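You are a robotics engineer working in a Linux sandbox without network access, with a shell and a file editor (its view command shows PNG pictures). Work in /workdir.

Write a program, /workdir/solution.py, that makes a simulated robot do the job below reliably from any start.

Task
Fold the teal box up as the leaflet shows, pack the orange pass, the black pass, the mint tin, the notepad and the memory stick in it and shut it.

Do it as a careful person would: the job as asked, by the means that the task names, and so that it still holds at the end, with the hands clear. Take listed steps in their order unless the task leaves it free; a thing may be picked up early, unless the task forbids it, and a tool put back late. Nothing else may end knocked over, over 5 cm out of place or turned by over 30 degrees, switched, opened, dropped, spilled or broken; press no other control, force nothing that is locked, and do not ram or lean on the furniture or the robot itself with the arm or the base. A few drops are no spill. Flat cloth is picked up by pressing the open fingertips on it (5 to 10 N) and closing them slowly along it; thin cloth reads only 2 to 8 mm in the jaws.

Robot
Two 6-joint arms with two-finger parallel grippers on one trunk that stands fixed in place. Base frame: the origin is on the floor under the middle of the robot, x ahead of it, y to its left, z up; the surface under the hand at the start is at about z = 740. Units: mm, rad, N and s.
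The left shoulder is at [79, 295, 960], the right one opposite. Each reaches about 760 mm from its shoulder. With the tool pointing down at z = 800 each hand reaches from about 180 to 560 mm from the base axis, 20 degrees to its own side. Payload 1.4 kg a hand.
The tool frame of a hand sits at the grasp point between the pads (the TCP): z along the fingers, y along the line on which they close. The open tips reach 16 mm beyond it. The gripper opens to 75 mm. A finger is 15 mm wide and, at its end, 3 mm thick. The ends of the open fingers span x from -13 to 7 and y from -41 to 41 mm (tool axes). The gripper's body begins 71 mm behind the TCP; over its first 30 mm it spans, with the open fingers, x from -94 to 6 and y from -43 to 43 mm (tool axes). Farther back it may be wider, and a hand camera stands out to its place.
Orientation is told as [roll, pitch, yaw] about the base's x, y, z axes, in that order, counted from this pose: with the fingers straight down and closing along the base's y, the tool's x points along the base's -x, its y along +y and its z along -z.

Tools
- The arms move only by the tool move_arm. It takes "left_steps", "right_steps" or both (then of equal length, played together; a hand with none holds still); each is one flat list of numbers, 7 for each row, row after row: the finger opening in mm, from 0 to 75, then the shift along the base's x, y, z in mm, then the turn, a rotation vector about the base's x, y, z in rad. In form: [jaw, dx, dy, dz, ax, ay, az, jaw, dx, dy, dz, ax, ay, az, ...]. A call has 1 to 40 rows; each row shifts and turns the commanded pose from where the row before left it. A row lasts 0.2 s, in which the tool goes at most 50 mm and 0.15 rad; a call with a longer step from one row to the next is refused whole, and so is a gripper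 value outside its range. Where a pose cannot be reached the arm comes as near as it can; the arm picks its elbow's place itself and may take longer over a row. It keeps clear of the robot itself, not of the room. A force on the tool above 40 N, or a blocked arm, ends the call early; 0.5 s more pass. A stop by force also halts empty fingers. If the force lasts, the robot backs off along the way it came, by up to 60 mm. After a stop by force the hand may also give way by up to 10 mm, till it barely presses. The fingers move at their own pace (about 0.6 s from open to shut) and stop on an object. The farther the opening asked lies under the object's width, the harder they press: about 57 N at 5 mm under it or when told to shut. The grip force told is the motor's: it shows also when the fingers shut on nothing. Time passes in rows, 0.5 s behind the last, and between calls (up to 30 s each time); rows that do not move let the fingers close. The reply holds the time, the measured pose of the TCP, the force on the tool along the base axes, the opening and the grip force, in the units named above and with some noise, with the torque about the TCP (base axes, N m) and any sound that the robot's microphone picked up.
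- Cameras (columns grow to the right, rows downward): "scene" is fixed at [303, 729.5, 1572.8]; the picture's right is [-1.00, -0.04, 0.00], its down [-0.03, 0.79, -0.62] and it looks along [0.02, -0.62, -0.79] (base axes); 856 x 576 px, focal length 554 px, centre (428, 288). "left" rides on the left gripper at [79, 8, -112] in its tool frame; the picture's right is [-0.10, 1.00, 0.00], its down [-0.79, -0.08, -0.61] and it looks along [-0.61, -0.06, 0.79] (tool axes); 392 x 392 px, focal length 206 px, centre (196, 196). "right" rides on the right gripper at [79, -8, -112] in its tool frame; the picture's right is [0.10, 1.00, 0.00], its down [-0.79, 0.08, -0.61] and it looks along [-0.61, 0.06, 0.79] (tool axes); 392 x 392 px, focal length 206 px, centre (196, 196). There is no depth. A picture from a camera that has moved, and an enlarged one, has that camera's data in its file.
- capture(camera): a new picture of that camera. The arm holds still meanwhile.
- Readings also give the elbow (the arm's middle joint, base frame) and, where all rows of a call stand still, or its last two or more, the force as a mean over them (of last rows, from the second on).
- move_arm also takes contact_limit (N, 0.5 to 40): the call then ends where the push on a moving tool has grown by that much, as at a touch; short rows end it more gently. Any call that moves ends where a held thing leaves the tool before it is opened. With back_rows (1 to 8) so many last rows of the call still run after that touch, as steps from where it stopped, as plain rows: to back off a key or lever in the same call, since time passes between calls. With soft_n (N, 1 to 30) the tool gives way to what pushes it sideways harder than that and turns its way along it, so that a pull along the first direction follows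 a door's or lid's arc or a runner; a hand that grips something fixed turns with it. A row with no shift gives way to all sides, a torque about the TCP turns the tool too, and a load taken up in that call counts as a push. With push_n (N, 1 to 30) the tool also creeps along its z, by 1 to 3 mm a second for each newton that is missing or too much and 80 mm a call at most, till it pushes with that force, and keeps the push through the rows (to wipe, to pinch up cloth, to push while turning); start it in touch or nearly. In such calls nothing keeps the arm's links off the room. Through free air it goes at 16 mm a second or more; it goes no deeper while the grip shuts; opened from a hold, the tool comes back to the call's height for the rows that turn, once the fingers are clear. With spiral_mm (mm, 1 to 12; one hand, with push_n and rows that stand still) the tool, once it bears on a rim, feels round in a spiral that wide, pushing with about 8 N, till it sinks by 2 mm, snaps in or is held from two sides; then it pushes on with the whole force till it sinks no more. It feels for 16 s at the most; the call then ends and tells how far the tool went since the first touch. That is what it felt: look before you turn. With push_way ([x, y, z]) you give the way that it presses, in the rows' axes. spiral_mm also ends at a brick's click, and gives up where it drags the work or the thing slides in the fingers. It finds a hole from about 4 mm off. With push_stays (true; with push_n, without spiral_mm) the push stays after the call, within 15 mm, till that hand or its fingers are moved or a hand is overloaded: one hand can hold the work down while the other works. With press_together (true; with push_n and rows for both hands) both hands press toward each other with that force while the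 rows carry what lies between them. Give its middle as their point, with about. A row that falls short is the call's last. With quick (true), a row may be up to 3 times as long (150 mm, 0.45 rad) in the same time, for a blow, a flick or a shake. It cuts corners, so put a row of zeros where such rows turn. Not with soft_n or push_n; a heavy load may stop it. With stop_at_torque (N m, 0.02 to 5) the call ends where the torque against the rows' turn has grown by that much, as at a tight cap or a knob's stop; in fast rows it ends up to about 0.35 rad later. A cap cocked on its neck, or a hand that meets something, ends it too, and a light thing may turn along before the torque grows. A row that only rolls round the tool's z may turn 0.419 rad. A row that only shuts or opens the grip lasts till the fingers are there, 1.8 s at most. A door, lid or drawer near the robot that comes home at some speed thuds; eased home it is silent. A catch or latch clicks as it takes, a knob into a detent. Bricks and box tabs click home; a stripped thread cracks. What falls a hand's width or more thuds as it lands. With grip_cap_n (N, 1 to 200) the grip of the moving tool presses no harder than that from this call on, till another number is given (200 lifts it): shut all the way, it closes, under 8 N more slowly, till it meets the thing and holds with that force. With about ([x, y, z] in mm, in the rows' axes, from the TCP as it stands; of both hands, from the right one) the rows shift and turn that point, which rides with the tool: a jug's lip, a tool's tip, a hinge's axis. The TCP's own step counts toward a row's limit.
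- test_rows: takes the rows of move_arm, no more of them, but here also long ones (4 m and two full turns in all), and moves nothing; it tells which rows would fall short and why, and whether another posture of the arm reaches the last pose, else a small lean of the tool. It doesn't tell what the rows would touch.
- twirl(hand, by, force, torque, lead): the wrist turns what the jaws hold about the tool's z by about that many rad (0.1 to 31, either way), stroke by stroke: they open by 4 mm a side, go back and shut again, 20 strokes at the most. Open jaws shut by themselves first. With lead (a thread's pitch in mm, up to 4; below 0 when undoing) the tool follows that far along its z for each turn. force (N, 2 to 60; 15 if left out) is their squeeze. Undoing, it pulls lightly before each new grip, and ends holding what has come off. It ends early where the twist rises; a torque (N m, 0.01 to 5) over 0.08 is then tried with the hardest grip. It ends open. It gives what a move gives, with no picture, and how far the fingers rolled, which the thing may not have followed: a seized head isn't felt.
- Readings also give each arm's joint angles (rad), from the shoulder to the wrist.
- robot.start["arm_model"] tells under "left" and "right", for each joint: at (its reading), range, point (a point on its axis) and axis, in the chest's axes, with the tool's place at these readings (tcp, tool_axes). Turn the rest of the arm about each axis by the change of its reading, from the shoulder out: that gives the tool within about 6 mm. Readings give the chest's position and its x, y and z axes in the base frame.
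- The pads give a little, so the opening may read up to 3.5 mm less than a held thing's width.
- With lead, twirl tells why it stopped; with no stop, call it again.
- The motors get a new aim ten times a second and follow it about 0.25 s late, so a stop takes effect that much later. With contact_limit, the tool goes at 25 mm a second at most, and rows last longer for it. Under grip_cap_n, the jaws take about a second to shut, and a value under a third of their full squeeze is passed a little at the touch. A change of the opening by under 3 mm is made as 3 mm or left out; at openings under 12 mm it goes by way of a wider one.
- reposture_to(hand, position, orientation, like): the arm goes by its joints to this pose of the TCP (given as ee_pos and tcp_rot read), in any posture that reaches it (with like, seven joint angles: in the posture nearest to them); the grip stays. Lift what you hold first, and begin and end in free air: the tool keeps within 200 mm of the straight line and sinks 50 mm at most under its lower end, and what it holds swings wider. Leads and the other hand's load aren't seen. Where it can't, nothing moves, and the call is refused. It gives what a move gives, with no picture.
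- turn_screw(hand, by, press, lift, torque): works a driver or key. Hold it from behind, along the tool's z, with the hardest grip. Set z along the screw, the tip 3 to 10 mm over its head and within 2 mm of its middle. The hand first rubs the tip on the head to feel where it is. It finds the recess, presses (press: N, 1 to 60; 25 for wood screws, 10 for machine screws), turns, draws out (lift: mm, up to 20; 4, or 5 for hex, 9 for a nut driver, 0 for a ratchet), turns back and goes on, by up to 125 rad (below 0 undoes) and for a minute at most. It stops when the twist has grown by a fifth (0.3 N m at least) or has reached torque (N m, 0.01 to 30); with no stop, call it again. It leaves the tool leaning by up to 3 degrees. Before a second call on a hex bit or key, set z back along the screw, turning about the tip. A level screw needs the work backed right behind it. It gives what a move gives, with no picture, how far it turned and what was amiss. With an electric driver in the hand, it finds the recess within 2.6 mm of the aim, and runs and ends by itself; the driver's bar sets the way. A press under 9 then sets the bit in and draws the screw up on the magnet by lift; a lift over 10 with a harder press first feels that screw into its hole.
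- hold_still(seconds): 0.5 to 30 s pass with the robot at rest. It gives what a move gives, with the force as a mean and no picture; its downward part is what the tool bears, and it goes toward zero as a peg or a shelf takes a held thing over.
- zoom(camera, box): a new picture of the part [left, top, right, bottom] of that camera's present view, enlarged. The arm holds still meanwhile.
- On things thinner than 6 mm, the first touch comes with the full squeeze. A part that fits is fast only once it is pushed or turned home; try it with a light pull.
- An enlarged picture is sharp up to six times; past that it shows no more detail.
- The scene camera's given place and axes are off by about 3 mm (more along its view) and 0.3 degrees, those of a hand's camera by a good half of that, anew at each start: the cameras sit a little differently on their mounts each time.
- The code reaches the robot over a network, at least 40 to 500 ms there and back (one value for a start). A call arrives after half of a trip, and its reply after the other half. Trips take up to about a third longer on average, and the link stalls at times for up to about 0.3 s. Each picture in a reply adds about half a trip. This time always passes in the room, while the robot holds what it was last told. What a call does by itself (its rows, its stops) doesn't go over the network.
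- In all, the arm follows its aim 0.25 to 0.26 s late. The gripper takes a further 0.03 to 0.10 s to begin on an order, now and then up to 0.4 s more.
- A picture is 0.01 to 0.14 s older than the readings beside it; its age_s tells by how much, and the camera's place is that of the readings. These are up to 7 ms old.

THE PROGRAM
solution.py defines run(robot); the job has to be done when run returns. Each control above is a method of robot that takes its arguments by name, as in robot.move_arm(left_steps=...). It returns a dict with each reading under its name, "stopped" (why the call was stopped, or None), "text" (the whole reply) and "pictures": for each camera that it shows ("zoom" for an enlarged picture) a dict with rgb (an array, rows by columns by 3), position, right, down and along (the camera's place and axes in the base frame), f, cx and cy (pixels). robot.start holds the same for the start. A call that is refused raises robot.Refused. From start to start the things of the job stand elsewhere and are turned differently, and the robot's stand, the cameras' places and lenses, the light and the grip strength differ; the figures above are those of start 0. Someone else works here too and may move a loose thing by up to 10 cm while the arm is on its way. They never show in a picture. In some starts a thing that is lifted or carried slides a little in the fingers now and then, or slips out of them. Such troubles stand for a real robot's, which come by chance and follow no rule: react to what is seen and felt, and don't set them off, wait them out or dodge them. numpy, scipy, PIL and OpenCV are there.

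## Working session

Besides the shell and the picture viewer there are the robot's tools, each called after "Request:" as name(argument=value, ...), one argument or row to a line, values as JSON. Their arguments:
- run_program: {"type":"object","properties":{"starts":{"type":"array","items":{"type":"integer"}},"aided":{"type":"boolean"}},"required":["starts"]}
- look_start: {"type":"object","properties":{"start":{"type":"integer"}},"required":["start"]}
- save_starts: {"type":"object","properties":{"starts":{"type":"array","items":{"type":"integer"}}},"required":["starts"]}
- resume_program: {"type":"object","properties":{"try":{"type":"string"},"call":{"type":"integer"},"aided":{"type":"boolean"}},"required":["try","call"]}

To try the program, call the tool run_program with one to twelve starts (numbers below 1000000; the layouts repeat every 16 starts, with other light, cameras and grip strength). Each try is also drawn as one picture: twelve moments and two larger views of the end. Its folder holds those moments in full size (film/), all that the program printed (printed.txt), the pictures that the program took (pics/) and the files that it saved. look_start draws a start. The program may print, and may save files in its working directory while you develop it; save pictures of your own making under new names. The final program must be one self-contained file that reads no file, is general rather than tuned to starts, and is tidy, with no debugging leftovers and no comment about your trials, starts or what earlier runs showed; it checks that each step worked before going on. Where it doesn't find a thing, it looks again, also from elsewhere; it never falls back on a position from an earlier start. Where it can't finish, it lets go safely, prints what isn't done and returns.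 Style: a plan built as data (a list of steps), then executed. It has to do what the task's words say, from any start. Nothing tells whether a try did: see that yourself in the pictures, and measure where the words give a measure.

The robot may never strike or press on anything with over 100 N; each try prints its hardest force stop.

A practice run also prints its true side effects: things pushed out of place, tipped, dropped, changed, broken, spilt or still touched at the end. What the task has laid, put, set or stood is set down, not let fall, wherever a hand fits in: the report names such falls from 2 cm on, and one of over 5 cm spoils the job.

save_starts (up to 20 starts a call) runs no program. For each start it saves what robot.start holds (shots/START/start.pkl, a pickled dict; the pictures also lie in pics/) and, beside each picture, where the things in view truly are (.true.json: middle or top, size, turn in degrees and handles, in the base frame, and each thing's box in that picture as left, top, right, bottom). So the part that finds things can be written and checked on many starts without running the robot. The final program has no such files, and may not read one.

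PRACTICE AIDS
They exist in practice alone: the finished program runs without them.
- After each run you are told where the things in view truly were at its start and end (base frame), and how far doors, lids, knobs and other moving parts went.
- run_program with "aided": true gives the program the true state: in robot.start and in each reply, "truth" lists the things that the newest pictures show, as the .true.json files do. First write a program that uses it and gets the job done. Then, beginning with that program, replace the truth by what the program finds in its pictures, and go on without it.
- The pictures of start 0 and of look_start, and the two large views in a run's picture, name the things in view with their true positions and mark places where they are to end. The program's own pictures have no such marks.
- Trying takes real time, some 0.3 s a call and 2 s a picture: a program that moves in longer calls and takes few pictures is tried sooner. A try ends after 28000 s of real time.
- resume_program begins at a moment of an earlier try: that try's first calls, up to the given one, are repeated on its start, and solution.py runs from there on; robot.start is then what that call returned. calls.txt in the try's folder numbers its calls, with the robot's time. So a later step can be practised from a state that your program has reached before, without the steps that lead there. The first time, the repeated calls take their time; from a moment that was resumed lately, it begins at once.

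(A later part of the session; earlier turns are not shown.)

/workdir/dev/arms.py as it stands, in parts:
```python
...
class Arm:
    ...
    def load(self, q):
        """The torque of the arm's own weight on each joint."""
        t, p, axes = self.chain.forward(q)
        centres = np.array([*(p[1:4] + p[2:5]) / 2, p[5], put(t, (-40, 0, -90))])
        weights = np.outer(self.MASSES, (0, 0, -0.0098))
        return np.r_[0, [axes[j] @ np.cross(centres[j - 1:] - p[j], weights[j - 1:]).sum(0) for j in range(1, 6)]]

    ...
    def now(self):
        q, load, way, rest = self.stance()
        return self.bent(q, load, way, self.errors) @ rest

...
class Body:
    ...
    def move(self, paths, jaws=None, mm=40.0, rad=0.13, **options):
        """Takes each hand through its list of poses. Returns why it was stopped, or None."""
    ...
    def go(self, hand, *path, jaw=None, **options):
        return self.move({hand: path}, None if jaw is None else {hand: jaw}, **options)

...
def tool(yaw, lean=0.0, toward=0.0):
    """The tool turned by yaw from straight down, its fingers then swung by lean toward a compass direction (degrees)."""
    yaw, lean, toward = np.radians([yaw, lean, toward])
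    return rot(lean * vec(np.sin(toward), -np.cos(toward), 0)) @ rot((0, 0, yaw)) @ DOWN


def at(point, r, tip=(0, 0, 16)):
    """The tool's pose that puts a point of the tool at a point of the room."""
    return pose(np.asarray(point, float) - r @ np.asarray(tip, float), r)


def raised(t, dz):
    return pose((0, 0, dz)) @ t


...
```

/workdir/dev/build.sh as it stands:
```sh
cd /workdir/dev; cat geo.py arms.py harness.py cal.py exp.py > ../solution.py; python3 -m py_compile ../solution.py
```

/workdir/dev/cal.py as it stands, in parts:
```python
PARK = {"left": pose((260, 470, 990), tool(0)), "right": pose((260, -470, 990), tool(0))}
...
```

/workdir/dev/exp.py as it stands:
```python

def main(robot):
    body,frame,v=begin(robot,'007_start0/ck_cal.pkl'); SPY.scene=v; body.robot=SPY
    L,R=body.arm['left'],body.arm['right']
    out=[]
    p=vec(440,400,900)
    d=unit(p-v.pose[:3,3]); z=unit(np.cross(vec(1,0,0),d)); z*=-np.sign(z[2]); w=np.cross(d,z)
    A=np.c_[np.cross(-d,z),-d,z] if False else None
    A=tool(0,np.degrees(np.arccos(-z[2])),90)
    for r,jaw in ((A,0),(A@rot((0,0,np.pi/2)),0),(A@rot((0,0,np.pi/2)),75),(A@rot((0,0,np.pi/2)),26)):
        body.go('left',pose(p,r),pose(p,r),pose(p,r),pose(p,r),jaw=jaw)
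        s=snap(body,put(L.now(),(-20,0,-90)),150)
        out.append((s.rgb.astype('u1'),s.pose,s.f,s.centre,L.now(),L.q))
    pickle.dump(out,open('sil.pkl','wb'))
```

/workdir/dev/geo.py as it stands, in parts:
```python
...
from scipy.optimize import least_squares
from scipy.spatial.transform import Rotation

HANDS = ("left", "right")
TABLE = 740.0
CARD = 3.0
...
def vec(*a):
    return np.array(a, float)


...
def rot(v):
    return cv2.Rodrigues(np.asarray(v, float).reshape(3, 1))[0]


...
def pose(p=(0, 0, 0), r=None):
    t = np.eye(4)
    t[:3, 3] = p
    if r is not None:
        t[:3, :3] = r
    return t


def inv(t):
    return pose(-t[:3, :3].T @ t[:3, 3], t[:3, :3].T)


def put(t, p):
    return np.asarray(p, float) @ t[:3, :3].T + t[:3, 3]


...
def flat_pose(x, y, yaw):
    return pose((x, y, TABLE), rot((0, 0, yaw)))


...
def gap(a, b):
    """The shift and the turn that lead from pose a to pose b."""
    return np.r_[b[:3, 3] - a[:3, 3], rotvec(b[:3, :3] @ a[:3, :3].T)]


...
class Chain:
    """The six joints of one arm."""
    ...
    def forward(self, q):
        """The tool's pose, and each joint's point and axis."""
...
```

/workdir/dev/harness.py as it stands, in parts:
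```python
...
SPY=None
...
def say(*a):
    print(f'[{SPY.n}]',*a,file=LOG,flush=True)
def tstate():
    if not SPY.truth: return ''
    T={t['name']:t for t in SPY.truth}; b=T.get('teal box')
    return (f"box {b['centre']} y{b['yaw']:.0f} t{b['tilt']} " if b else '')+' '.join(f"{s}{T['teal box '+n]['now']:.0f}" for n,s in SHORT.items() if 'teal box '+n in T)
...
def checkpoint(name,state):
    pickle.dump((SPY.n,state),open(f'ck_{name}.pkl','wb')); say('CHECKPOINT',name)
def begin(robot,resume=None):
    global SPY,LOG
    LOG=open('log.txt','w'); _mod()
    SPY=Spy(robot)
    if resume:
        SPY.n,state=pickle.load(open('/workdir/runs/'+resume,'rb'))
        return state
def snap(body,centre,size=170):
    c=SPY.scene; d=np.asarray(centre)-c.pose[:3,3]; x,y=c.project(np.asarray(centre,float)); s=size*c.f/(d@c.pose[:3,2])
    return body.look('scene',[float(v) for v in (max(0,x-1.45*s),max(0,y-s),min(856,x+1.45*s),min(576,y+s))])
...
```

View /tmp/a.png

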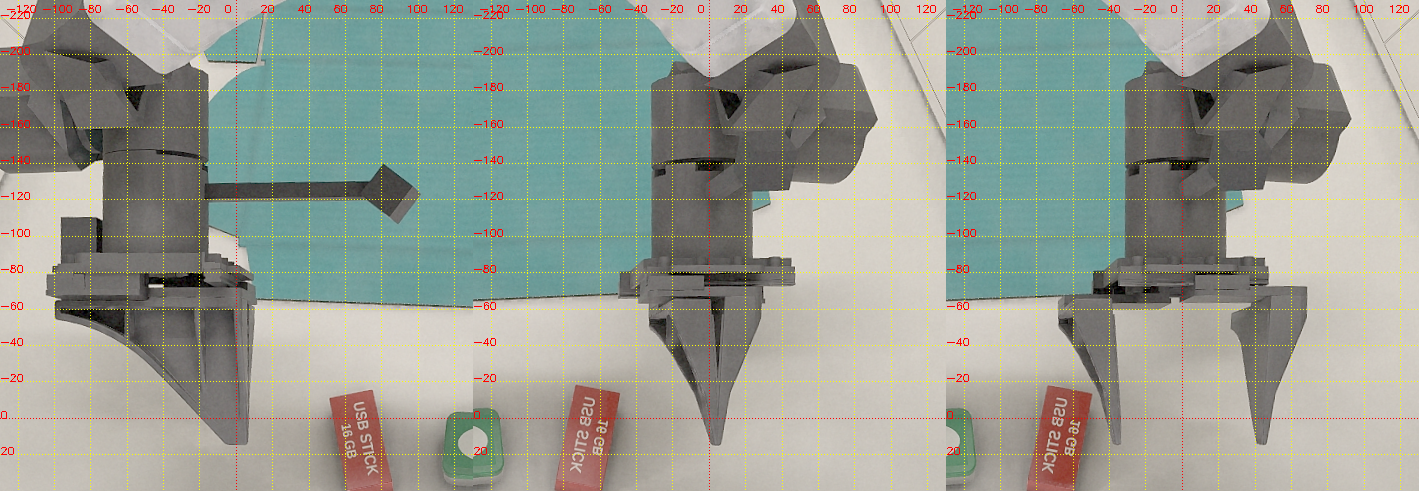

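```bash
cd /workdir/dev
python3 - <<'E'
from tools import *
np.set_printoptions(precision=3,suppress=True)
for s in (0,5):
  st=pickle.load(open(f'/workdir/shots/{s}/start.pkl','rb'))
  for h in HANDS:
    c=Chain(st['arm_model'][h])
    t,p,a=c.forward(np.array([0,0,0,0,np.pi/2,0.]))
    print(s,h,np.degrees(c.range).round(0).tolist()); 
    if s==0: print(np.c_[p,a]); print(t)
    else: print(p[:,0],t[:3,3])
E
```

```text
0 left [[-148.0, 173.0], [-88.0, 118.0], [2.0, 175.0], [-88.0, 88.0], [2.0, 178.0], [-118.0, 118.0]]
[[  60.     300.     919.1      0.       0.      -1.   ]
 [  80.059  299.944  960.       0.       1.       0.   ]
 [  80.028  299.951 1224.026    0.       1.      -0.   ]
 [  20.126  299.961 1469.025    0.       1.       0.   ]
 [ -19.368  299.968 1542.957   -1.       0.       0.   ]
 [  20.104  300.03  1578.326   -0.       0.      -1.   ]]
[[   1.       0.       0.      64.182]
 [  -0.       1.      -0.     300.032]
 [  -0.       0.       1.    1709.271]
 [   0.       0.       0.       1.   ]]
0 right [[-148.0, 173.0], [-88.0, 118.0], [2.0, 175.0], [-88.0, 88.0], [2.0, 178.0], [-118.0, 118.0]]
[[  60.    -300.     919.1      0.       0.       1.   ]
 [  80.012 -299.925  960.       0.       1.       0.   ]
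 [  80.021 -300.024 1224.047    0.       1.       0.   ]
 [  20.044 -299.997 1469.064    0.       1.       0.   ]
 [ -19.406 -299.993 1543.08     1.      -0.      -0.   ]
 [  20.055 -299.974 1578.377    0.       0.       1.   ]]
[[   1.       0.       0.      64.118]
 [  -0.       1.      -0.    -299.995]
 [  -0.       0.       1.    1709.35 ]
 [   0.       0.       0.       1.   ]]
5 left [[-148.0, 173.0], [-88.0, 118.0], [2.0, 175.0], [-88.0, 88.0], [2.0, 178.0], [-118.0, 118.0]]
[ 60.     79.965  79.986  19.907 -19.603  19.859] [  63.845  299.979 1709.322]
5 right [[-148.0, 173.0], [-88.0, 118.0], [2.0, 175.0], [-88.0, 88.0], [2.0, 178.0], [-118.0, 118.0]]
[ 60.     79.99   80.015  20.    -19.522  19.981] [  64.029 -299.958 1709.273]
```

```bash
cd /workdir/dev; cat > box.py <<'E'

# ---------------------------------------------------------------- the box

def _mirrored(half):
    return half + [(x, -y) for x, y in half[::-1]]


_SIDE = _mirrored([(0, 88.3), (52.5, 88.3)])
_EAR = [(0, 23.8), (59.4, 23.8), (59.4, -14), (39.2, -23.8), (0, -23.8)]
_WING = [(0, 80), (10, 77.7), (19.5, 71.7), (27, 62.7), (36, 47.2), (44.2, 32.2), (44.2, -61.5), (0, -78.5)]
_flip = lambda outline: [(x, -y) for x, y in outline[::-1]]
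# Each panel: its parent, the middle of its crease and its heading in the parent's axes, and its outline in its own
# axes (x away from the crease, z toward the inside of the box).
PANELS = {
    "floor": (None, (0, 0), 0, _mirrored([(-106.6, 91.6), (106.6, 91.6)])),
    "left side": ("floor", (-106.6, 0), 180, _SIDE),
    "right side": ("floor", (106.6, 0), 0, _SIDE),
    "left front ear": ("left side", (26.7, 88.3), 90, _EAR),
    "right front ear": ("right side", (26.7, -88.3), -90, _flip(_EAR)),
    "left back ear": ("left side", (26.7, -88.3), -90, _flip(_EAR)),
    "right back ear": ("right side", (26.7, 88.3), 90, _EAR),
    "front wall": ("floor", (0, -91.6), -90, _mirrored([(0, 104), (53.4, 104)])),
    "wall top": ("front wall", (53.4, 0), 0, _mirrored([(0, 103.5), (6.7, 103.5)])),
    "inner wall": ("wall top", (6.7, 0), 0, _mirrored([(0, 103.5), (50.3, 100.3)])),
    "back wall": ("floor", (0, 91.7), 90, _mirrored([(0, 104), (52.8, 104)])),
    "lid": ("back wall", (52.8, 0), 0, _mirrored([(0, 102), (173.2, 102)])),
    "left lid wing": ("lid", (86.7, 102), 90, _WING),
    "right lid wing": ("lid", (86.7, -102), -90, _flip(_WING)),
    "lid flap": ("lid", (173.2, 0), 0, _mirrored([(0, 97.3), (43.8, 85.2)])),
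}
NAMES = list(PANELS)
BOUNDS = np.array([[[*np.min(p[3], 0), -CARD / 2], [*np.max(p[3], 0), CARD / 2]] for p in PANELS.values()])
LENGTH = dict(zip(NAMES, BOUNDS[:, 1, 0]))
CREASE_MOMENT = 0.95


class Box:
    """Where the box stands, and how far each crease is folded (degrees)."""

    def __init__(self, frame, angles=None):
        self.frame = frame
        self.angles = dict.fromkeys(NAMES, 0.0) | (angles or {})
        self.creases, self.poses = {}, {}
        for name, (parent, (x, y), heading, _) in PANELS.items():
            base = self.poses[parent] if parent else frame @ pose((0, 0, CARD / 2))
            self.creases[name] = base @ pose((x, y, 0), rot((0, 0, np.radians(heading))))
            self.poses[name] = self.creases[name] @ pose(r=rot((0, -np.radians(self.angles[name]), 0)))

    def folded(self, angles):
        return Box(self.frame, self.angles | angles)

    def distances(self, points):
        """From each point to each panel."""
        poses = np.array(list(self.poses.values()))
        local = np.einsum("...pj,pjk->...pk", points[..., None, :] - poses[:, :3, 3], poses[:, :3, :3])
        return np.linalg.norm(local - np.clip(local, BOUNDS[:, 0], BOUNDS[:, 1]), axis=-1)


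def resistance(name):
    """The moment (N mm) under which a panel's crease gives."""
    low, high = BOUNDS[NAMES.index(name), :, 1]
    return CREASE_MOMENT * (high - low)
E
cat > room.py <<'E'

# ---------------------------------------------------------------- keeping clear

FINGER_BALLS = np.array([(x, z, r) for z, r, xs in ((13, 2.5, (-3, 3)), (3, 3, (-11, -4, 3)), (-10, 5, (-23, -10, 2)),
                         (-25, 8, (-36, -18, 0)), (-42, 11, (-55, -30, -4)), (-55, 14, (-88, -62, -35, -7))) for x in xs])
HAND_BALLS = np.array([(x, y, -75, 16) for x in (-88, -60, -32, -4) for y in (-34, 0, 34)]
                      + [(-44.5, 0, z, 32) for z in (-105, -140, -175)] + [(-85, 0, -100, 14)]
                      + [(x, 0, -125, 9) for x in (0, 25, 50)] + [(84, 0, -122, 24)])
FINGERS = 2 * len(FINGER_BALLS)
RADII = np.r_[FINGER_BALLS[:, 2], FINGER_BALLS[:, 2], HAND_BALLS[:, 3], 38, 42, [36] * 5, 48]
# The closed fingers' edges: x and half thickness at each z of the tool.
_Z = np.arange(16, -56, -2.0)
FINGER_EDGES = np.array([(x, side * np.interp(-z, (-16, 0, 15, 40, 55), (3, 6, 12, 22, 30)), z) for z in _Z for side in (-1, 1)
                         for x in (6.5, -np.interp(-z, (-16, 0, 20, 40, 55), (6, 18, 38, 60, 100)))])


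def posture(arm, poses):
    """For true poses: the joint angles, how far they lie inside their ranges, and the elbow, wrist joint and wrist."""
    r = poses[..., :3, :3]
    wrist = poses[..., :3, 3] - r @ vec(44.1, 0, 166.3)
    d = wrist - vec(60, 300 * arm.side, 960) - arm.errors[6:9]
    bearing = np.arctan2(d[..., 1], d[..., 0])
    out = np.stack([np.cos(bearing), np.sin(bearing), 0 * bearing], -1)
    across = (np.cross((0, 0, 1), out)[..., None, :] @ r)[..., 0, :]
    pitch = np.arctan2((out * r[..., 2]).sum(-1), r[..., 2, 2]) % (2 * np.pi)
    x, z = np.hypot(d[..., 0], d[..., 1]) - 20 - 74 * np.sin(pitch), d[..., 2] - 74 * np.cos(pitch)
    fold = (x ** 2 + z ** 2 - 264 ** 2 - 252.2 ** 2) / (2 * 264 * 252.2)
    bend = np.arccos(np.clip(fold, -1, 1))
    upper = np.arctan2(x, z) - np.arctan2(252.2 * np.sin(bend), 264 + 252.2 * np.cos(bend))
    q = np.stack([-arm.side * bearing, upper, bend + 0.24, pitch - upper - bend - 0.24,
                  np.pi / 2 + arm.side * np.arcsin(across[..., 2]), -arm.side * np.arctan2(across[..., 0], across[..., 1])], -1)
    low, high = arm.chain.range.T
    inside = np.minimum(q - arm.errors[:6] - low, high - q + arm.errors[:6]).min(-1)
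    inside = np.minimum(inside, np.where(fold < 1, bend - 0.45, 0.55 - fold))
    along = lambda angle: out * np.sin(angle)[..., None] + vec(0, 0, 1) * np.cos(angle)[..., None]
    joint = wrist - 74 * along(pitch)
    return q, inside, (joint - 252.2 * along(upper + bend), joint, wrist, along(pitch + np.pi / 2))


def balls(arm, poses, jaw):
    """The middles of balls that fill the hand and the forearm, and how far the joints lie inside their ranges."""
    x, z, r = FINGER_BALLS.T
    local = np.r_[np.c_[x, jaw / 2 + r, z], np.c_[x, -jaw / 2 - r, z], HAND_BALLS[:, :3]]
    hand = poses[..., None, :3, 3] + local @ np.swapaxes(poses[..., :3, :3], -1, -2)
    _, inside, (elbow, joint, wrist, normal) = posture(arm, poses)
    links = [wrist - 45 * normal] + [joint + (elbow - joint) * k / 6 for k in range(7)]
    return np.concatenate([hand, np.stack(links, -2)], -2), inside


def apart(a, b):
    """The least gap between two sets of balls."""
    a, b = a.reshape(-1, len(RADII), 3), b.reshape(-1, len(RADII), 3)
    d = cdist(a.reshape(-1, 3), b.reshape(-1, 3)).reshape(len(a), len(RADII), len(b), len(RADII))
    return (d - RADII[:, None, None] - RADII).min()


class Room:
    """What the hands have to keep clear of. A score of 1 is ample room; below 0 they touch."""

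    def __init__(self, box):
        self.box = box
        self.far = np.inf
        self.things = {}

    def score(self, centres, inside, box=None, touched=(), low=False):
        """For each pose of a hand; touched names what its fingers are meant to meet."""
        x, y, z = np.moveaxis(centres, -1, 0)
        stand = np.hypot(np.maximum(x - 140, 0), np.maximum(np.abs(z - 880) - 30, 0))
        shoulder = np.hypot(np.hypot(x - 60, np.abs(y) - 300), np.maximum(np.abs(z - 950) - 50, 0)) - 55
        gaps = (box or self.box).distances(centres) - RADII[:, None]
        for name in touched:
            if name in NAMES:
                gaps[..., :FINGERS, NAMES.index(name)] = np.inf
        table = z - TABLE - RADII
        if low:
            table[..., :FINGERS][..., RADII[:FINGERS] < 6] = np.inf
        small = np.where(RADII < 10, 6.0, 14.0)
        terms = [(np.minimum(stand, shoulder) - RADII) / 45, gaps.min(-1) / small, table / small,
                 (self.far + 0.3 * (z - TABLE) - x - RADII) / 25]
        for name, (centre, radius) in self.things.items():
            if name not in touched:
                flat = np.maximum(np.hypot(x - centre[0], y - centre[1]) - radius, 0)
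                terms.append((np.hypot(flat, np.maximum(z - TABLE - 20, 0)) - RADII) / small)
        self.terms = [float(inside.min() / 0.3)] + [float(t.min()) for t in terms]
        return np.minimum(np.min(terms, (0, -1)), inside / 0.3)
E
sed -i 's/^from scipy.spatial.transform/from scipy.spatial.distance import cdist\nfrom scipy.spatial.transform/' geo.py
cat > load.py <<'E'
import sys,pickle,types,glob,json,time
import numpy as np
PARTS=open('/workdir/dev/build.sh').read().split('cat ')[1].split(' >')[0].split()
m=types.ModuleType('solmod'); sys.modules['solmod']=m
exec(compile(''.join(open('/workdir/dev/'+p).read() for p in PARTS),'/workdir/solution.py','exec'),m.__dict__)
m.say=lambda *a: print(*a)
globals().update({k:v for k,v in m.__dict__.items() if not k.startswith('__')})
from tools import sheet
np.set_printoptions(precision=1,suppress=True,linewidth=200)
E
echo 'cd /workdir/dev; cat geo.py arms.py box.py room.py harness.py cal.py exp.py > ../solution.py; python3 -m py_compile ../solution.py' > build.sh; sh build.sh
python3 - <<'E'
from load import *
n,(body,frame,v)=pickle.load(open('/workdir/runs/007_start0/ck_cal.pkl','rb'))
for h,a in body.arm.items():
    e=a.errors; a.errors=e*0
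    q=vec(.3,.5,1.6,.4,1.2,.7); t,p,ax=a.chain.forward(q)
    q2,ins,(el,j,w,nn)=posture(a,t); print(np.degrees(q2-q),ins,el-p[2],j-p[3],w-45*nn-p[4]); a.errors=e
b=Box(np.eye(4))
for n in NAMES: print(n,put(b.poses[n],np.c_[PANELS[n][3],np.zeros(len(PANELS[n][3]))])[:,:2].round(1).tolist())
E
```

```text
[-0.  0. -0.  0. -0. -0.] 0.909514061830214 [ 0.   0.1 -0.1] [0.1 0.1 0. ] [ 4.3 -1.2  3.3]
[-0.  0. -0.  0. -0. -0.] 0.9091358918516992 [ 0.   0.  -0.1] [ 0. -0.  0.] [4.3 1.3 3.3]
floor [[-106.6, 91.6], [106.6, 91.6], [106.6, -91.6], [-106.6, -91.6]]
left side [[-106.6, -88.3], [-159.1, -88.3], [-159.1, 88.3], [-106.6, 88.3]]
right side [[106.6, 88.3], [159.1, 88.3], [159.1, -88.3], [106.6, -88.3]]
left front ear [[-109.5, -88.3], [-109.5, -147.7], [-147.3, -147.7], [-157.1, -127.5], [-157.1, -88.3]]
right front ear [[157.1, -88.3], [157.1, -127.5], [147.3, -147.7], [109.5, -147.7], [109.5, -88.3]]
left back ear [[-157.1, 88.3], [-157.1, 127.5], [-147.3, 147.7], [-109.5, 147.7], [-109.5, 88.3]]
right back ear [[109.5, 88.3], [109.5, 147.7], [147.3, 147.7], [157.1, 127.5], [157.1, 88.3]]
front wall [[104.0, -91.6], [104.0, -145.0], [-104.0, -145.0], [-104.0, -91.6]]
wall top [[103.5, -145.0], [103.5, -151.7], [-103.5, -151.7], [-103.5, -145.0]]
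inner wall [[103.5, -151.7], [100.3, -202.0], [-100.3, -202.0], [-103.5, -151.7]]
back wall [[-104.0, 91.7], [-104.0, 144.5], [104.0, 144.5], [104.0, 91.7]]
lid [[-102.0, 144.5], [-102.0, 317.7], [102.0, 317.7], [102.0, 144.5]]
left lid wing [[-102.0, 151.2], [-112.0, 153.5], [-121.5, 159.5], [-129.0, 168.5], [-138.0, 184.0], [-146.2, 199.0], [-146.2, 292.7], [-102.0, 309.7]]
right lid wing [[102.0, 309.7], [146.2, 292.7], [146.2, 199.0], [138.0, 184.0], [129.0, 168.5], [121.5, 159.5], [112.0, 153.5], [102.0, 151.2]]
lid flap [[-97.3, 317.7], [-85.2, 361.5], [85.2, 361.5], [97.3, 317.7]]
```

```bash
cd /workdir/dev; cat > moves.py <<'E'

# ---------------------------------------------------------------- choosing and making moves

class Trouble(Exception):
    """A step can't go on as planned."""


class Stroke:
    """One way for a hand to do something: poses with pushes, and the box as it stands at each."""

    def __init__(self, hand, jaw, points, boxes, touched, dislike=0.0):
        self.hand, self.jaw, self.points, self.boxes = hand, jaw, points, boxes
        self.touched, self.dislike = touched, dislike
        self.poses = np.array([goal for goal, _ in points])


def grid(*values):
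    return itertools.product(*values)


def touching(box, name, r, tip, way):
    """The pose in which the closed fingers, slid back along way from the place tip, just touch a panel."""
    edges = FINGER_EDGES @ r.T
    origin = tip - r[:, 2] * 16
    origin[2] = tip[2] - edges[:, 2].min()
    panel = inv(box.poses[name])
    d = panel[:3, :3] @ way
    t = (BOUNDS[NAMES.index(name)][:, None] - put(panel, origin + edges)) / np.where(np.abs(d) < 1e-6, 1e-6, d)
    enter, leave = t.min(0).max(1), t.max(0).min(1)
    return pose(origin + way * (leave[enter < leave].max() if (enter < leave).any() else 0), r)


class Hands:
    """Picks among ways to do a thing the one with the most room, and takes the hands there."""

    def __init__(self, body, room):
        self.body, self.room, self.arm = body, room, body.arm

    def rate(self, strokes, keep=40):
        """The best strokes that leave room, each with its balls and its score."""
        for s in strokes:
            s.score = min(posture(self.arm[s.hand], s.poses)[1].min() / 0.3, 1) - s.dislike
        rated = []
        for s in sorted(strokes, key=lambda s: -s.score):
            if s.score < -0.5 or len(rated) >= keep and s.score <= rated[keep - 1].score:
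                break
            s.balls, inside = balls(self.arm[s.hand], s.poses, s.jaw)
            s.room = min(1, *[self.room.score(c, i, box, s.touched, True) for c, i, box in zip(s.balls, inside, s.boxes)])
            s.score = s.room - s.dislike
            rated = sorted(rated + [s], key=lambda s: -s.score)
        return [s for s in rated[:keep] if s.room > 0]

    def choose(self, works, holds=None):
        """The best stroke, or the best pair of strokes for the two hands."""
        best = (-np.inf, None)
        for hand in HANDS:
            others = holds and self.rate([s for s in holds if s.hand != hand], 120)
            for work in self.rate([s for s in works if s.hand == hand]):
                if holds is None:
                    best = max(best, (work.score, work), key=lambda b: b[0])
                for hold in others or ():
                    if min(work.room, hold.room) - work.dislike - hold.dislike > best[0]:
                        room = min(work.room, hold.room, apart(work.balls[::2], hold.balls[-1:]) / 50)
                        if room > 0:
                            best = max(best, (room - work.dislike - hold.dislike, (work, hold)), key=lambda b: b[0])
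        if best[1] is None:
            raise Trouble("no room for the hands")
        say("choose", round(best[0], 2), [(s.hand, getattr(s, "tag", ""), round(s.room, 2)) for s in (best[1] if holds else [best[1]])])
        return best[1]

    def route(self, hand, start, goal, jaw, other):
        """The best way from one pose to another, past the other hand's balls, and its score."""
        arm = self.arm[hand]
        ends = posture(arm, np.array([start, goal]))[0]
        count = int(max(np.abs(ends[1] - ends[0]).max() / 0.12, np.linalg.norm(gap(start, goal)[:3]) / 30)) + 1
        t = np.linspace(0, 1, count + 1)
        line = np.array([pose(arm.errors[6:9]) @ arm.chain.forward(ends[0] + k * (ends[1] - ends[0]))[0] for k in t])
        line[0], line[-1] = start, goal
        best = (-np.inf, None)
        for k, (back, aside, up) in enumerate(DETOURS):
            path = line.copy()
            path[:, :3, 3] += np.minimum(1.3 * np.sin(np.pi * t), 1)[:, None] * vec(-back, aside * arm.side, up)
            centres, inside = balls(arm, path, jaw)
            room = np.minimum(self.room.score(centres, inside), [apart(c, other) / 40 for c in centres])
            wanted = min(1, room[0], room[-1])
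            best = max(best, (room.min() - 0.03 * k, list(path[1:])), key=lambda b: b[0])
            if room.min() > wanted - 0.1:
                break
        return best

    def arrive(self, goals, jaws=None):
        """Takes the hands to these poses, one after the other, by way of their resting places where that is safer."""
        jaws = {hand: arm.jaw for hand, arm in self.arm.items()} | (jaws or {})
        direct = list(goals.items())
        plans = [direct, direct[::-1]] + [[(hand, PARK[hand])] + order for order in (direct, direct[::-1]) for hand in goals]
        best = (-np.inf, None)
        for plan in plans[::len(goals) % 2 + 1]:
            where, legs = {hand: arm.goal for hand, arm in self.arm.items()}, []
            for hand, goal in plan:
                other = HANDS[hand == "left"]
                blocking = balls(self.arm[other], where[other], max(jaws[other], self.arm[other].jaw))[0]
                legs.append((*self.route(hand, where[hand], goal, max(jaws[hand], self.arm[hand].jaw), blocking), hand))
                where[hand] = goal
            best = max(best, (min(leg[0] for leg in legs) - 0.05 * len(legs), legs), key=lambda b: b[0])
            if best[0] > 0.5:
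                break
        if best[0] < 0.3: say("route", round(best[0], 2))
        for _, path, hand in best[1]:
            self.arm[hand].trim = np.zeros(6)
            self.must(self.body.go(hand, *path, jaw=jaws[hand], mm=48, rad=0.145))

    @staticmethod
    def must(stopped):
        if stopped:
            raise Trouble(f"the arm was stopped ({stopped})")

    def follow(self, hand, points, mm=6.0, **options):
        self.must(self.body.go(hand, *points, mm=mm, **options))

    def reach_on(self, hand, way, within=1.0):
        """Pushes on along way till the fingertips have truly got as far as their goal."""
        arm = self.arm[hand]
        for _ in range(4):
            short = (put(arm.goal, TIP) - put(arm.now(), TIP)) @ way
            if short < within:
                break
            arm.trim[:3] += way * min(short, 8)
            self.follow(hand, [(arm.goal, arm.push)])
        return short


TIP = vec(0, 0, 16)
UP = vec(0, 0, 1)
FREE = np.zeros(3)
DETOURS = [(0, 0, 0), (0, 0, 50), (40, 0, 100), (0, 90, 40), (40, 90, 110), (60, 0, 170), (50, 180, 90), (80, 120, 190)]
E
cat > folds.py <<'E'

# ---------------------------------------------------------------- folding

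SPRING_BACK = 16.0


def hover(goal, height=72.0):
    """The same pose, raised till the fingertips are this high over the table."""
    return raised(goal, max(TABLE + height - put(goal, TIP)[2], 10))


def holds(hands, box, name, spots, force=24.0, after=()):
    """Ways to pin a flat panel down with the closed fingertips."""
    strokes = []
    for (hand, arm), (x, y, dislike) in grid(hands.arm.items(), spots):
        point = put(box.poses[name], (x, y, CARD / 2))
        for yaw, (lean, toward) in grid((-90, -45, 0, 45, 90), [(0, 0)] + list(grid((18, 34), (-70, -25, 25, 70)))):
            r = tool(bearing(arm, point) + yaw, lean, bearing(arm, point) + toward)
            goal = at(point + UP * (16 * r[2, 2] - (FINGER_EDGES @ r[2]).min()), r)
            points = [(hover(goal), FREE), (raised(goal, 8), FREE)] + [(goal, -UP * force)] * (1 + len(after))
            strokes.append(Stroke(hand, 0, points, [box] * 3 + list(after), [name], dislike + lean / 400))
            strokes[-1].tag = (x, y, yaw, lean, toward)
    return strokes


def edge_path(box, name, r, along, angles, depth, thrust):
    """The fingers at a panel's outer edge while it rises: depth under that edge, pushing toward the crease too."""
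    crease, length = box.creases[name], LENGTH[name]
    points, boxes = [], []
    for angle in angles:
        boxes.append(box.folded({name: angle}))
        panel = boxes[-1].poses[name]
        tip = put(panel, (length, along, 0))
        tip[2] = max(tip[2] + CARD / 2 * abs(panel[2, 2]) - depth, TABLE)
        fold = resistance(name) / length * np.clip((angle - box.angles[name]) / SPRING_BACK, 0, 1)
        points.append((touching(boxes[-1], name, r, tip, crease[:3, 0]),
                       fold * panel[:3, 2] - thrust(angle, fold) * panel[:3, 0]))
    return points, boxes


def leaning(crease, yaw, out, along):
    """The tool turned by yaw in a level crease's axes, its fingers swung outward and along the crease (degrees)."""
    return crease[:3, :3] @ rot((0, -np.radians(out), 0)) @ rot((np.radians(along), 0, 0)) @ tool(yaw)


def fold_strokes(box, name, target, places):
    """Ways to lift a flat panel by the grip of a fingertip on its edge, and then to push it over to the target."""
    crease, strokes = box.creases[name], []
    away = lambda goal, mm, up=0: pose(crease[:3, 0] * mm + UP * up) @ goal
    for yaw, out, lean, along in grid((-90, -45, 0, 45, 90), (0, 8), (-30, -15, 0, 15, 30), places):
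        r = leaning(crease, yaw, out + 12 * np.cos(np.radians(yaw)), lean)
        pry, boxes = edge_path(box, name, r, along, (0, 8, 16, 28, PRY), 3, lambda angle, fold: 10)
        first, last = pry[0][0], pry[-1][0]
        bent = box.folded({name: PRY - SPRING_BACK})
        angles = np.linspace(PRY - SPRING_BACK, target, 7)
        over, states = edge_path(bent, name, r, along, angles, 11, lambda angle, fold: min(6, fold / np.tan(np.radians(min(angle, 90)))))
        parts = [[(hover(away(first, 9)), FREE), (away(first, 9, 8), FREE)],
                 [(away(first, 9, -2.5), FREE), (away(first, 0, -2.5), pry[0][1])] + pry[1:],
                 [(away(last, 6, -2), FREE), (away(over[0][0], 10, 8), FREE), (away(over[0][0], 7), FREE)], over,
                 [(away(over[-1][0], 26, 3), FREE), (hover(away(over[-1][0], 26)), FREE)]]
        strokes.append(Stroke(None, 0, sum(parts, []), [box] * 4 + boxes[1:] + [bent] * 3 + states + states[-1:] * 2,
                              [name], abs(lean) / 200 + out / 100 + abs(along) / 1000))
        strokes[-1].parts, strokes[-1].tag = parts, (yaw, out, lean, along)
    return for_both(strokes)


PRY = 42


def for_both(strokes):
    both = [copy.copy(s) for s in strokes for _ in HANDS]
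    for s, hand in zip(both, itertools.cycle(HANDS)):
        s.hand = hand
    return both


def pin_spots(name, load, place):
    """Spots on a flat panel from which a press holds it against a lifting load at a place (the panel's axes)."""
    low, high = BOUNDS[NAMES.index(name), :, :2]
    spots = []
    for spot in grid(*[np.linspace(a + 30, b - 30, 4) for a, b in zip(low, high)]):
        centre = (24 * vec(*spot) - load * place[:2]) / (24 - load)
        margin = min((centre - low).min(), (high - centre).min())
        if margin > 10:
            spots.append((*spot, max(0, 35 - margin) / 150))
    return spots


def fold_up(hands, name, target):
    box, parent = hands.room.box, PANELS[name][0]
    edge = put(inv(box.poses[parent]) @ box.creases[name], (LENGTH[name], 0, 0))
    done = box.folded({name: target})
    work, hold = hands.choose(fold_strokes(box, name, target, (-40, 0, 40)),
                              holds(hands, box, parent, pin_spots(parent, resistance(name) / LENGTH[name], edge), after=[done]))
    hands.arrive({s.hand: s.poses[0] for s in (hold, work)}, dict.fromkeys(HANDS, 0))
    hands.body.move({hold.hand: hold.points[1:2], work.hand: work.parts[0][1:]}, mm=20)
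    hands.follow(hold.hand, hold.points[2:3])
    for k, part in enumerate(work.parts[1:4]):
        hands.follow(work.hand, part, mm=4)
        report(hands, name, work.hand)
    say('short', hands.reach_on(work.hand, done.poses[name][:3, 2]))
    report(hands, name, work.hand)
    hands.arm[work.hand].trim[:] = 0
    hands.follow(work.hand, work.parts[4], mm=15)
    hands.follow(hold.hand, hold.points[1::-1], mm=20)
    report(hands, name, work.hand)
    hands.room.box = box.folded({name: target - SPRING_BACK})
E
sed -i '1s/^/import copy\nimport itertools\n\n/' geo.py
cat >> harness.py <<'E'
def tangle(name):
    T={t['name']:t for t in SPY.truth}
    return T.get('teal box '+name,{}).get('now')
def report(hands,name,hand):
    a=hands.arm[hand]
    say(name,tangle(name),'tip',put(inv(hands.room.box.frame)@a.now(),TIP),'lag',put(a.goal,TIP)-put(a.now(),TIP),'F',a.force,tstate()[:34])
def from_truth(hands,look=True):
    if look: snap(hands.body,put(hands.room.box.frame,(0,60,20)),230)
    T={t['name']:t for t in SPY.truth}
    ang={n:T['teal box '+n]['now'] for n in NAMES if 'teal box '+n in T}
    box=hands.room.box.folded(ang); local=Box(np.eye(4),box.angles)
    A=[local.creases[n][:2,3] for n in ang]; B=[T['teal box '+n]['pivot'][:2] for n in ang]
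    if 'teal box' in T: A.append((0,0)); B.append(T['teal box']['centre'][:2])
    A,B=np.array(A),np.array(B); frame=box.frame
    if len(A)>2:
        a,b=A-A.mean(0),B-B.mean(0)
        yaw=np.arctan2((a[:,0]*b[:,1]-a[:,1]*b[:,0]).sum(),(a*b).sum())
        frame=flat_pose(*(B.mean(0)-rot((0,0,yaw))[:2,:2]@A.mean(0)),yaw)
    hands.room.box=Box(frame,box.angles); say('TRUTH',tstate())
E
cat > exp.py <<'E'

def main(robot):
    body,frame,v=begin(robot,'007_start0/ck_cal.pkl'); SPY.scene=v; body.robot=SPY
    hands=Hands(body,Room(Box(frame))); hands.room.far=590
    for name in ('right side','left side'):
        snap(body,put(hands.room.box.poses[name],(25,0,0)),100)
        fold_up(hands,name,110)
        from_truth(hands)
    checkpoint('sides',(hands,v))
E
echo 'cd /workdir/dev; cat geo.py arms.py box.py room.py moves.py folds.py harness.py cal.py exp.py > ../solution.py; python3 -m py_compile ../solution.py' > build.sh; sh build.sh
cat > /tmp/t.py <<'E'
from load import *
n,(body,frame,v)=pickle.load(open('/workdir/runs/007_start0/ck_cal.pkl','rb'))
hands=Hands(body,Room(Box(frame))); hands.room.far=590
box=hands.room.box
for name in ('right side','left side'):
    t=time.time()
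    edge = put(inv(box.poses['floor']) @ box.creases[name], (LENGTH[name], 0, 0))
    W=fold_strokes(box,name,110,(-40,0,40)); H=holds(hands,box,'floor',pin_spots('floor',3.2,edge),after=[box.folded({name:110})])
    print(len(W),len(H),time.time()-t)
    w,h=hands.choose(W,H); print(time.time()-t)
    box=box.folded({name:94})
for p,f in w.points: print(put(inv(frame)@p,TIP),f)
E
PYTHONPATH=. python3 /tmp/t.py
```

```text
Traceback (most recent call last):
  File "/tmp/t.py", line 1, in <module>
    from load import *
  File "/workdir/dev/load.py", line 5, in <module>
    exec(compile(''.join(open('/workdir/dev/'+p).read() for p in PARTS),'/workdir/solution.py','exec'),m.__dict__)
    ~~~~^^^^^^^^^^^^^^^^^^^^^^^^^^^^^^^^^^^^^^^^^^^^^^^^^^^^^^^^^^^^^^^^^^^^^^^^^^^^^^^^^^^^^^^^^^^^^^^^^^^^^^^^^^
  File "/workdir/solution.py", line 5, in <module>
    import cv2
ModuleNotFoundError: No module named 'cv2'
```

```bash
cd /workdir/dev; echo $PYTHONPATH; cp /tmp/t.py t.py; python3 t.py
```

```text
300 1080 0.6819939613342285
choose 0.86 [('right', (-90, 0, 15, 0), np.float64(0.98)), ('left', (np.float64(-25.53333333333333), np.float64(-20.53333333333333), -90, 18, -25), 1)]
1.565260648727417
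300 1080 0.7087435722351074
choose 0.21 [('left', (90, 8, 15, 0), np.float64(0.37)), ('right', (np.float64(25.53333333333333), np.float64(-20.53333333333333), -90, 0, 0), 1)]
1.9457297325134277
[-171.5    0.    72. ] [0. 0. 0.]
[-171.5    0.    10.1] [0. 0. 0.]
[-171.5    0.    -0.4] [0. 0. 0.]
[-162.5    0.    -0.4] [10.  -0.4  0. ]
[-161.9    0.     9.4] [10.1 -0.4  0.2]
[-160.4    0.    16.5] [10.5 -0.4  0.3]
[-156.2    0.    26.6] [10.3 -0.4 -1.9]
[-149.     0.    36.8] [ 9.6 -0.4 -4.3]
[-155.     0.    34.8] [0. 0. 0.]
[-169.9    0.    24.9] [0. 0. 0.]
[-166.9    0.    16.9] [0. 0. 0.]
[-159.9    0.    16.9] [ 0. -0.  0.]
[-153.2    0.    27.5] [ 4.3 -0.2  0. ]
[-144.5   -0.    35.9] [ 3.9 -0.2  0. ]
[-133.4    0.    41.8] [ 3.4 -0.1  0. ]
[-121.2   -0.    44.8] [ 3.2 -0.1 -0. ]
[-108.7   -0.    45. ] [ 3.2 -0.1 -0.3]
[-96.8  -0.   42.4] [ 3.  -0.1 -1.1]
[-122.8   -0.    45.4] [0. 0. 0.]
[-122.8   -0.    72. ] [0. 0. 0.]
```

```bash
cd /workdir/dev; sed -i 's/say("choose", round(best\[0\], 2), \[(s.hand, getattr(s, "tag", ""), round(s.room, 2)) for s in/say("choose", round(best[0], 2), *[f"{s.hand} {np.array(getattr(s, '"'tag'"', 0)).round()} {s.room:.2f}" for s in/' moves.py; sh build.sh; cat > /workdir/dev/lg.sh <<'E'
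d=$(ls -d /workdir/runs/* | tail -1); echo $d; cut -c1-${1:-230} $d/log.txt
E
```

```text
(no output)
```

Request:
resume_program(
  try="runs/007_start0",
  call=40,
  aided=true,
)

```text
start 0: the program ran to its end; ended at 94 s after 17 calls; force stops 0; side effects: welcome is still touched; picture: runs/017_start0/film.png
truly, at the start (base frame, mm): teal box middle [365.0, -128.0, 741.0], turned -2.0 degrees; orange pass middle [271.0, -389.0, 748.0], turned -129.0 degrees; teal box inside top [365.0, -126.0, 743.0], turned -2.0 degrees; black pass middle [449.0, -418.0, 748.0], turned 164.0 degrees; mint tin middle [298.0, 353.0, 749.0], turned -4.0 degrees; notepad middle [403.0, 476.0, 749.0], turned -64.0 degrees; memory stick middle [384.0, 349.0, 749.0], turned 103.0 degrees; teal box lid flap middle [379.0, 212.0, 741.0], turned to 0.0 degrees (shut 90.0, open 0.0); teal box lid middle [374.0, 104.0, 741.0], turned to 0.0 degrees (shut 90.0, open 0.0); teal box right lid wing middle [497.0, 102.0, 741.0], turned to 0.0 degrees (shut 90.0, open 0.0); teal box left lid wing middle [252.0, 112.0, 741.0], turned to 0.0 degrees (shut 90.0, open 0.0); teal box left side middle [232.0, -122.0, 741.0], turned to 0.0 degrees (shut 90.0, open 0.0); teal box left back ear middle [237.0, -5.0, 741.0], turned to 0.0 degrees (shut 90.0, open 0.0); teal box back wall middle [370.0, -9.0, 741.0], turned to -0.0 degrees (shut 90.0, open 0.0); teal box left front ear middle [227.0, -239.0, 741.0], turned to -0.0 degrees (shut 90.0, open 0.0); teal box right back ear middle [502.0, -16.0, 741.0], turned to 0.0 degrees (shut 90.0, open 0.0)
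truly, at the end (base frame, mm): teal box middle [365.0, -128.0, 741.0], turned -2.0 degrees; orange pass middle [271.0, -389.0, 748.0], turned -129.0 degrees; teal box inside top [365.0, -126.0, 743.0], turned -2.0 degrees; black pass middle [449.0, -418.0, 748.0], turned 164.0 degrees; mint tin middle [298.0, 353.0, 749.0], turned -4.0 degrees; notepad middle [403.0, 476.0, 749.0], turned -64.0 degrees; memory stick middle [384.0, 349.0, 749.0], turned 103.0 degrees; teal box left side middle [232.0, -122.0, 742.0], turned to 0.0 degrees (shut 90.0, open 0.0); teal box front wall middle [360.0, -246.0, 742.0], turned to 0.0 degrees (shut 90.0, open 0.0); teal box right side middle [498.0, -133.0, 742.0], turned to 0.0 degrees (shut 90.0, open 0.0); teal box left back ear middle [237.0, -5.0, 742.0], turned to 0.0 degrees (shut 90.0, open 0.0); teal box wall top middle [358.0, -276.0, 742.0], turned to -0.0 degrees (shut 90.0, open 0.0); teal box left front ear middle [227.0, -240.0, 742.0], turned to 0.0 degrees (shut 90.0, open 0.0); teal box back wall middle [370.0, -10.0, 742.0], turned to 0.0 degrees (shut 90.0, open 0.0); teal box right front ear middle [493.0, -251.0, 742.0], turned to 0.0 degrees (shut 90.0, open 0.0); teal box inner wall middle [357.0, -305.0, 742.0], turned to -0.0 degrees (shut 90.0, open 0.0)
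truly, parts that move: teal box lid flap turns from 90 (shut) to 0 (open) degrees: 0 at the start, 0 to 0 on the way, 0 at the end; teal box lid turns from 90 (shut) to 0 (open) degrees: 0 at the start, 0 to 0 on the way, 0 at the end; teal box right lid wing turns from 90 (shut) to 0 (open) degrees: 0 at the start, 0 to 0 on the way, 0 at the end; teal box left lid wing turns from 90 (shut) to 0 (open) degrees: 0 at the start, 0 to 0 on the way, 0 at the end; teal box left side turns from 90 (shut) to 0 (open) degrees: 0 at the start, 0 to 0 on the way, 0 at the end; teal box left back ear turns from 90 (shut) to 0 (open) degrees: 0 at the start, 0 to 0 on the way, 0 at the end; teal box back wall turns from 90 (shut) to 0 (open) degrees: -0 at the start, -0 to -0 on the way, 0 at the end; teal box left front ear turns from 90 (shut) to 0 (open) degrees: -0 at the start, -0 to -0 on the way, 0 at the end
EXC
```

```bash
sh /workdir/dev/lg.sh
```

```text
/workdir/runs/017_start0
[41] choose 0.86 right [-90   0  15   0] 0.98 left [-26. -21. -90.  18. -25.] 1.00
[41] route 0.22
[46] right side 0.0 tip [94.7 -7.4  6.4] lag [54.9  5.2 29.9] F [ 4.3  0.3 -0.9] box [365.0, -128.0, 741.0] y-2 t0 
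[47] right side 0.0 tip [166.2  -0.1  19.2] lag [ 0.1  0.1 -2.8] F [0.9 0.3 1.4] box [365.0, -128.0, 741.0] y-2 t0 
[48] right side 0.0 tip [76.3 -3.4 30.8] lag [20.9  2.5 11.1] F [ 3.6  0.4 -0.4] box [365.0, -128.0, 741.0] y-2 t0 
[48] short -23.34435194257108
[48] right side 0.0 tip [76.3 -3.4 30.8] lag [20.9  2.5 11.1] F [ 3.6  0.4 -0.4] box [365.0, -128.0, 741.0] y-2 t0 
[50] right side 0.0 tip [119.2   1.7  67.2] lag [ 3.8 -1.9  4.8] F [ 0.2  0.2 -1.5] box [365.0, -128.0, 742.0] y-2 t0 
[51] TRUTH box [365.0, -128.0, 742.0] y-2 t0 Ls0 Rs0 Lf0 Rf0 Rb0 F0 T-0 I-0 B-0
[52] choose 0.21 left [90  8 15  0] 0.37 right [ 26. -21. -90.   0.   0.] 1.00
[52] route 0.28
[57] STOP None ["left  row 2 (row 2: the arm would meet the robot's body; short by 3.0 mm and 0.0 rad)"]
Traceback (most recent call last):
  File "solution.py", line 901, in run
    main(robot)
    ~~~~^^^^^^^
  File "solution.py", line 980, in main
    fold_up(hands,name,110)
    ~~~~~~~^^^^^^^^^^^^^^^^
  File "solution.py", line 836, in fold_up
    hands.follow(work.hand, part, mm=4)
    ~~~~~~~~~~~~^^^^^^^^^^^^^^^^^^^^^^^
  File "solution.py", line 720, in follow
    self.must(self.body.go(hand, *points, mm=mm, **options))
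    ~~~~~~~~~^^^^^^^^^^^^^^^^^^^^^^^^^^^^^^^^^^^^^^^^^^^^^^^
  File "solution.py", line 717, in must
    raise Trouble(f"the arm was stopped ({stopped})")
solmod.Trouble: the arm was stopped (out of reach)
```

```bash
cd /workdir/dev; cat > exp.py <<'E'

def main(robot):
    body,frame,v=begin(robot,'007_start0/ck_cal.pkl'); SPY.scene=v; body.robot=SPY
    hands=Hands(body,Room(Box(frame))); hands.room.far=590
    name='right side'; box=hands.room.box
    snap(body,put(box.poses[name],(25,0,0)),100)
    W=[s for s in fold_strokes(box,name,110,(0,)) if s.hand=='right']
    edge = put(inv(box.poses['floor']) @ box.creases[name], (LENGTH[name], 0, 0))
    work,hold=hands.choose(W,holds(hands,box,'floor',[(-40,40,0)]))
    hands.arrive({s.hand: s.poses[0] for s in (hold, work)}, dict.fromkeys(HANDS, 0))
    hands.follow(hold.hand, hold.points[1:3])
    a=body.arm['right']; tip=lambda: put(inv(frame)@a.now(),TIP)
    for yaw,out,lean in ((-90,0,15),(-90,8,15),(-90,8,0),(-45,16,15),(0,12,15),(0,20,0),(-90,16,0)):
        r=leaning(box.creases[name],yaw,out,lean)
        pts,_=edge_path(box,name,r,0,(0,4,8,12),3,lambda an,f:10)
        first=pts[0][0]; away = lambda goal, mm, up=0: pose(box.creases[name][:3, 0] * mm + UP * up) @ goal
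        hands.arrive({'right':hover(away(first,9))})
        hands.follow('right',[away(first,9,8),away(first,9,-2.5)],mm=15); s=f'{yaw} {out} {lean} down {tip()} {a.force}'
        hands.follow('right',[(away(first,0,-2.5),pts[0][1])],mm=3); s+=f' in {tip()} {a.force}'
        for p in pts[1:]:
            hands.follow('right',[p],mm=2); s+=f' | {tip()[::2]} {a.force[::2]} {tangle(name)}'
        say(s)
        hands.follow('right',[away(pts[-1][0],9,0),hover(away(first,9))],mm=10)
E
sh build.sh
```

```text
(no output)
```

Request:
resume_program(
  try="runs/007_start0",
  call=40,
  aided=true,
)

```text
start 0: the program ran to its end; ended at 141 s after 53 calls; force stops 0; side effects: welcome is still touched; picture: runs/018_start0/film.png
truly, at the start (base frame, mm): teal box middle [365.0, -128.0, 741.0], turned -2.0 degrees; orange pass middle [271.0, -389.0, 748.0], turned -129.0 degrees; teal box inside top [365.0, -126.0, 743.0], turned -2.0 degrees; black pass middle [449.0, -418.0, 748.0], turned 164.0 degrees; mint tin middle [298.0, 353.0, 749.0], turned -4.0 degrees; notepad middle [403.0, 476.0, 749.0], turned -64.0 degrees; memory stick middle [384.0, 349.0, 749.0], turned 103.0 degrees; teal box lid flap middle [379.0, 212.0, 741.0], turned to 0.0 degrees (shut 90.0, open 0.0); teal box lid middle [374.0, 104.0, 741.0], turned to 0.0 degrees (shut 90.0, open 0.0); teal box right lid wing middle [497.0, 102.0, 741.0], turned to 0.0 degrees (shut 90.0, open 0.0); teal box left lid wing middle [252.0, 112.0, 741.0], turned to 0.0 degrees (shut 90.0, open 0.0); teal box left side middle [232.0, -122.0, 741.0], turned to 0.0 degrees (shut 90.0, open 0.0); teal box left back ear middle [237.0, -5.0, 741.0], turned to 0.0 degrees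 (shut 90.0, open 0.0); teal box back wall middle [370.0, -9.0, 741.0], turned to -0.0 degrees (shut 90.0, open 0.0); teal box left front ear middle [227.0, -239.0, 741.0], turned to -0.0 degrees (shut 90.0, open 0.0); teal box right back ear middle [502.0, -16.0, 741.0], turned to 0.0 degrees (shut 90.0, open 0.0)
truly, at the end (base frame, mm): teal box middle [363.0, -128.0, 741.0], turned -3.0 degrees; orange pass middle [271.0, -389.0, 748.0], turned -129.0 degrees; teal box inside top [363.0, -126.0, 743.0], turned -3.0 degrees; black pass middle [449.0, -418.0, 748.0], turned 164.0 degrees; mint tin middle [298.0, 353.0, 749.0], turned -4.0 degrees; notepad middle [403.0, 476.0, 749.0], turned -64.0 degrees; memory stick middle [384.0, 349.0, 749.0], turned 103.0 degrees; teal box back wall middle [368.0, -9.0, 741.0], turned to 0.0 degrees (shut 90.0, open 0.0); teal box right side middle [496.0, -134.0, 742.0], turned to 0.9 degrees (shut 90.0, open 0.0); teal box left side middle [230.0, -121.0, 742.0], turned to 0.0 degrees (shut 90.0, open 0.0); teal box left back ear middle [236.0, -4.0, 742.0], turned to 0.0 degrees (shut 90.0, open 0.0); teal box right back ear middle [501.0, -16.0, 742.0], turned to 0.1 degrees (shut 90.0, open 0.0); teal box right front ear middle [490.0, -251.0, 742.0], turned to 0.0 degrees (shut 90.0, open 0.0); teal box front wall middle [357.0, -246.0, 742.0], turned to 0.0 degrees (shut 90.0, open 0.0); teal box left front ear middle [224.0, -239.0, 742.0], turned to 0.0 degrees (shut 90.0, open 0.0); teal box lid middle [374.0, 104.0, 742.0], turned to -0.0 degrees (shut 90.0, open 0.0)
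truly, parts that move: teal box lid flap turns from 90 (shut) to 0 (open) degrees: 0 at the start, 0 to 0 on the way, 0 at the end; teal box lid turns from 90 (shut) to 0 (open) degrees: 0 at the start, 0 to 0 on the way, -0 at the end; teal box right lid wing turns from 90 (shut) to 0 (open) degrees: 0 at the start, 0 to 0 on the way, 0 at the end; teal box left lid wing turns from 90 (shut) to 0 (open) degrees: 0 at the start, 0 to 0 on the way, 0 at the end; teal box left side turns from 90 (shut) to 0 (open) degrees: 0 at the start, 0 to 0 on the way, 0 at the end; teal box left back ear turns from 90 (shut) to 0 (open) degrees: 0 at the start, 0 to 0 on the way, 0 at the end; teal box back wall turns from 90 (shut) to 0 (open) degrees: -0 at the start, -0 to -0 on the way, 0 at the end; teal box left front ear turns from 90 (shut) to 0 (open) degrees: -0 at the start, -0 to -0 on the way, 0 at the end
```

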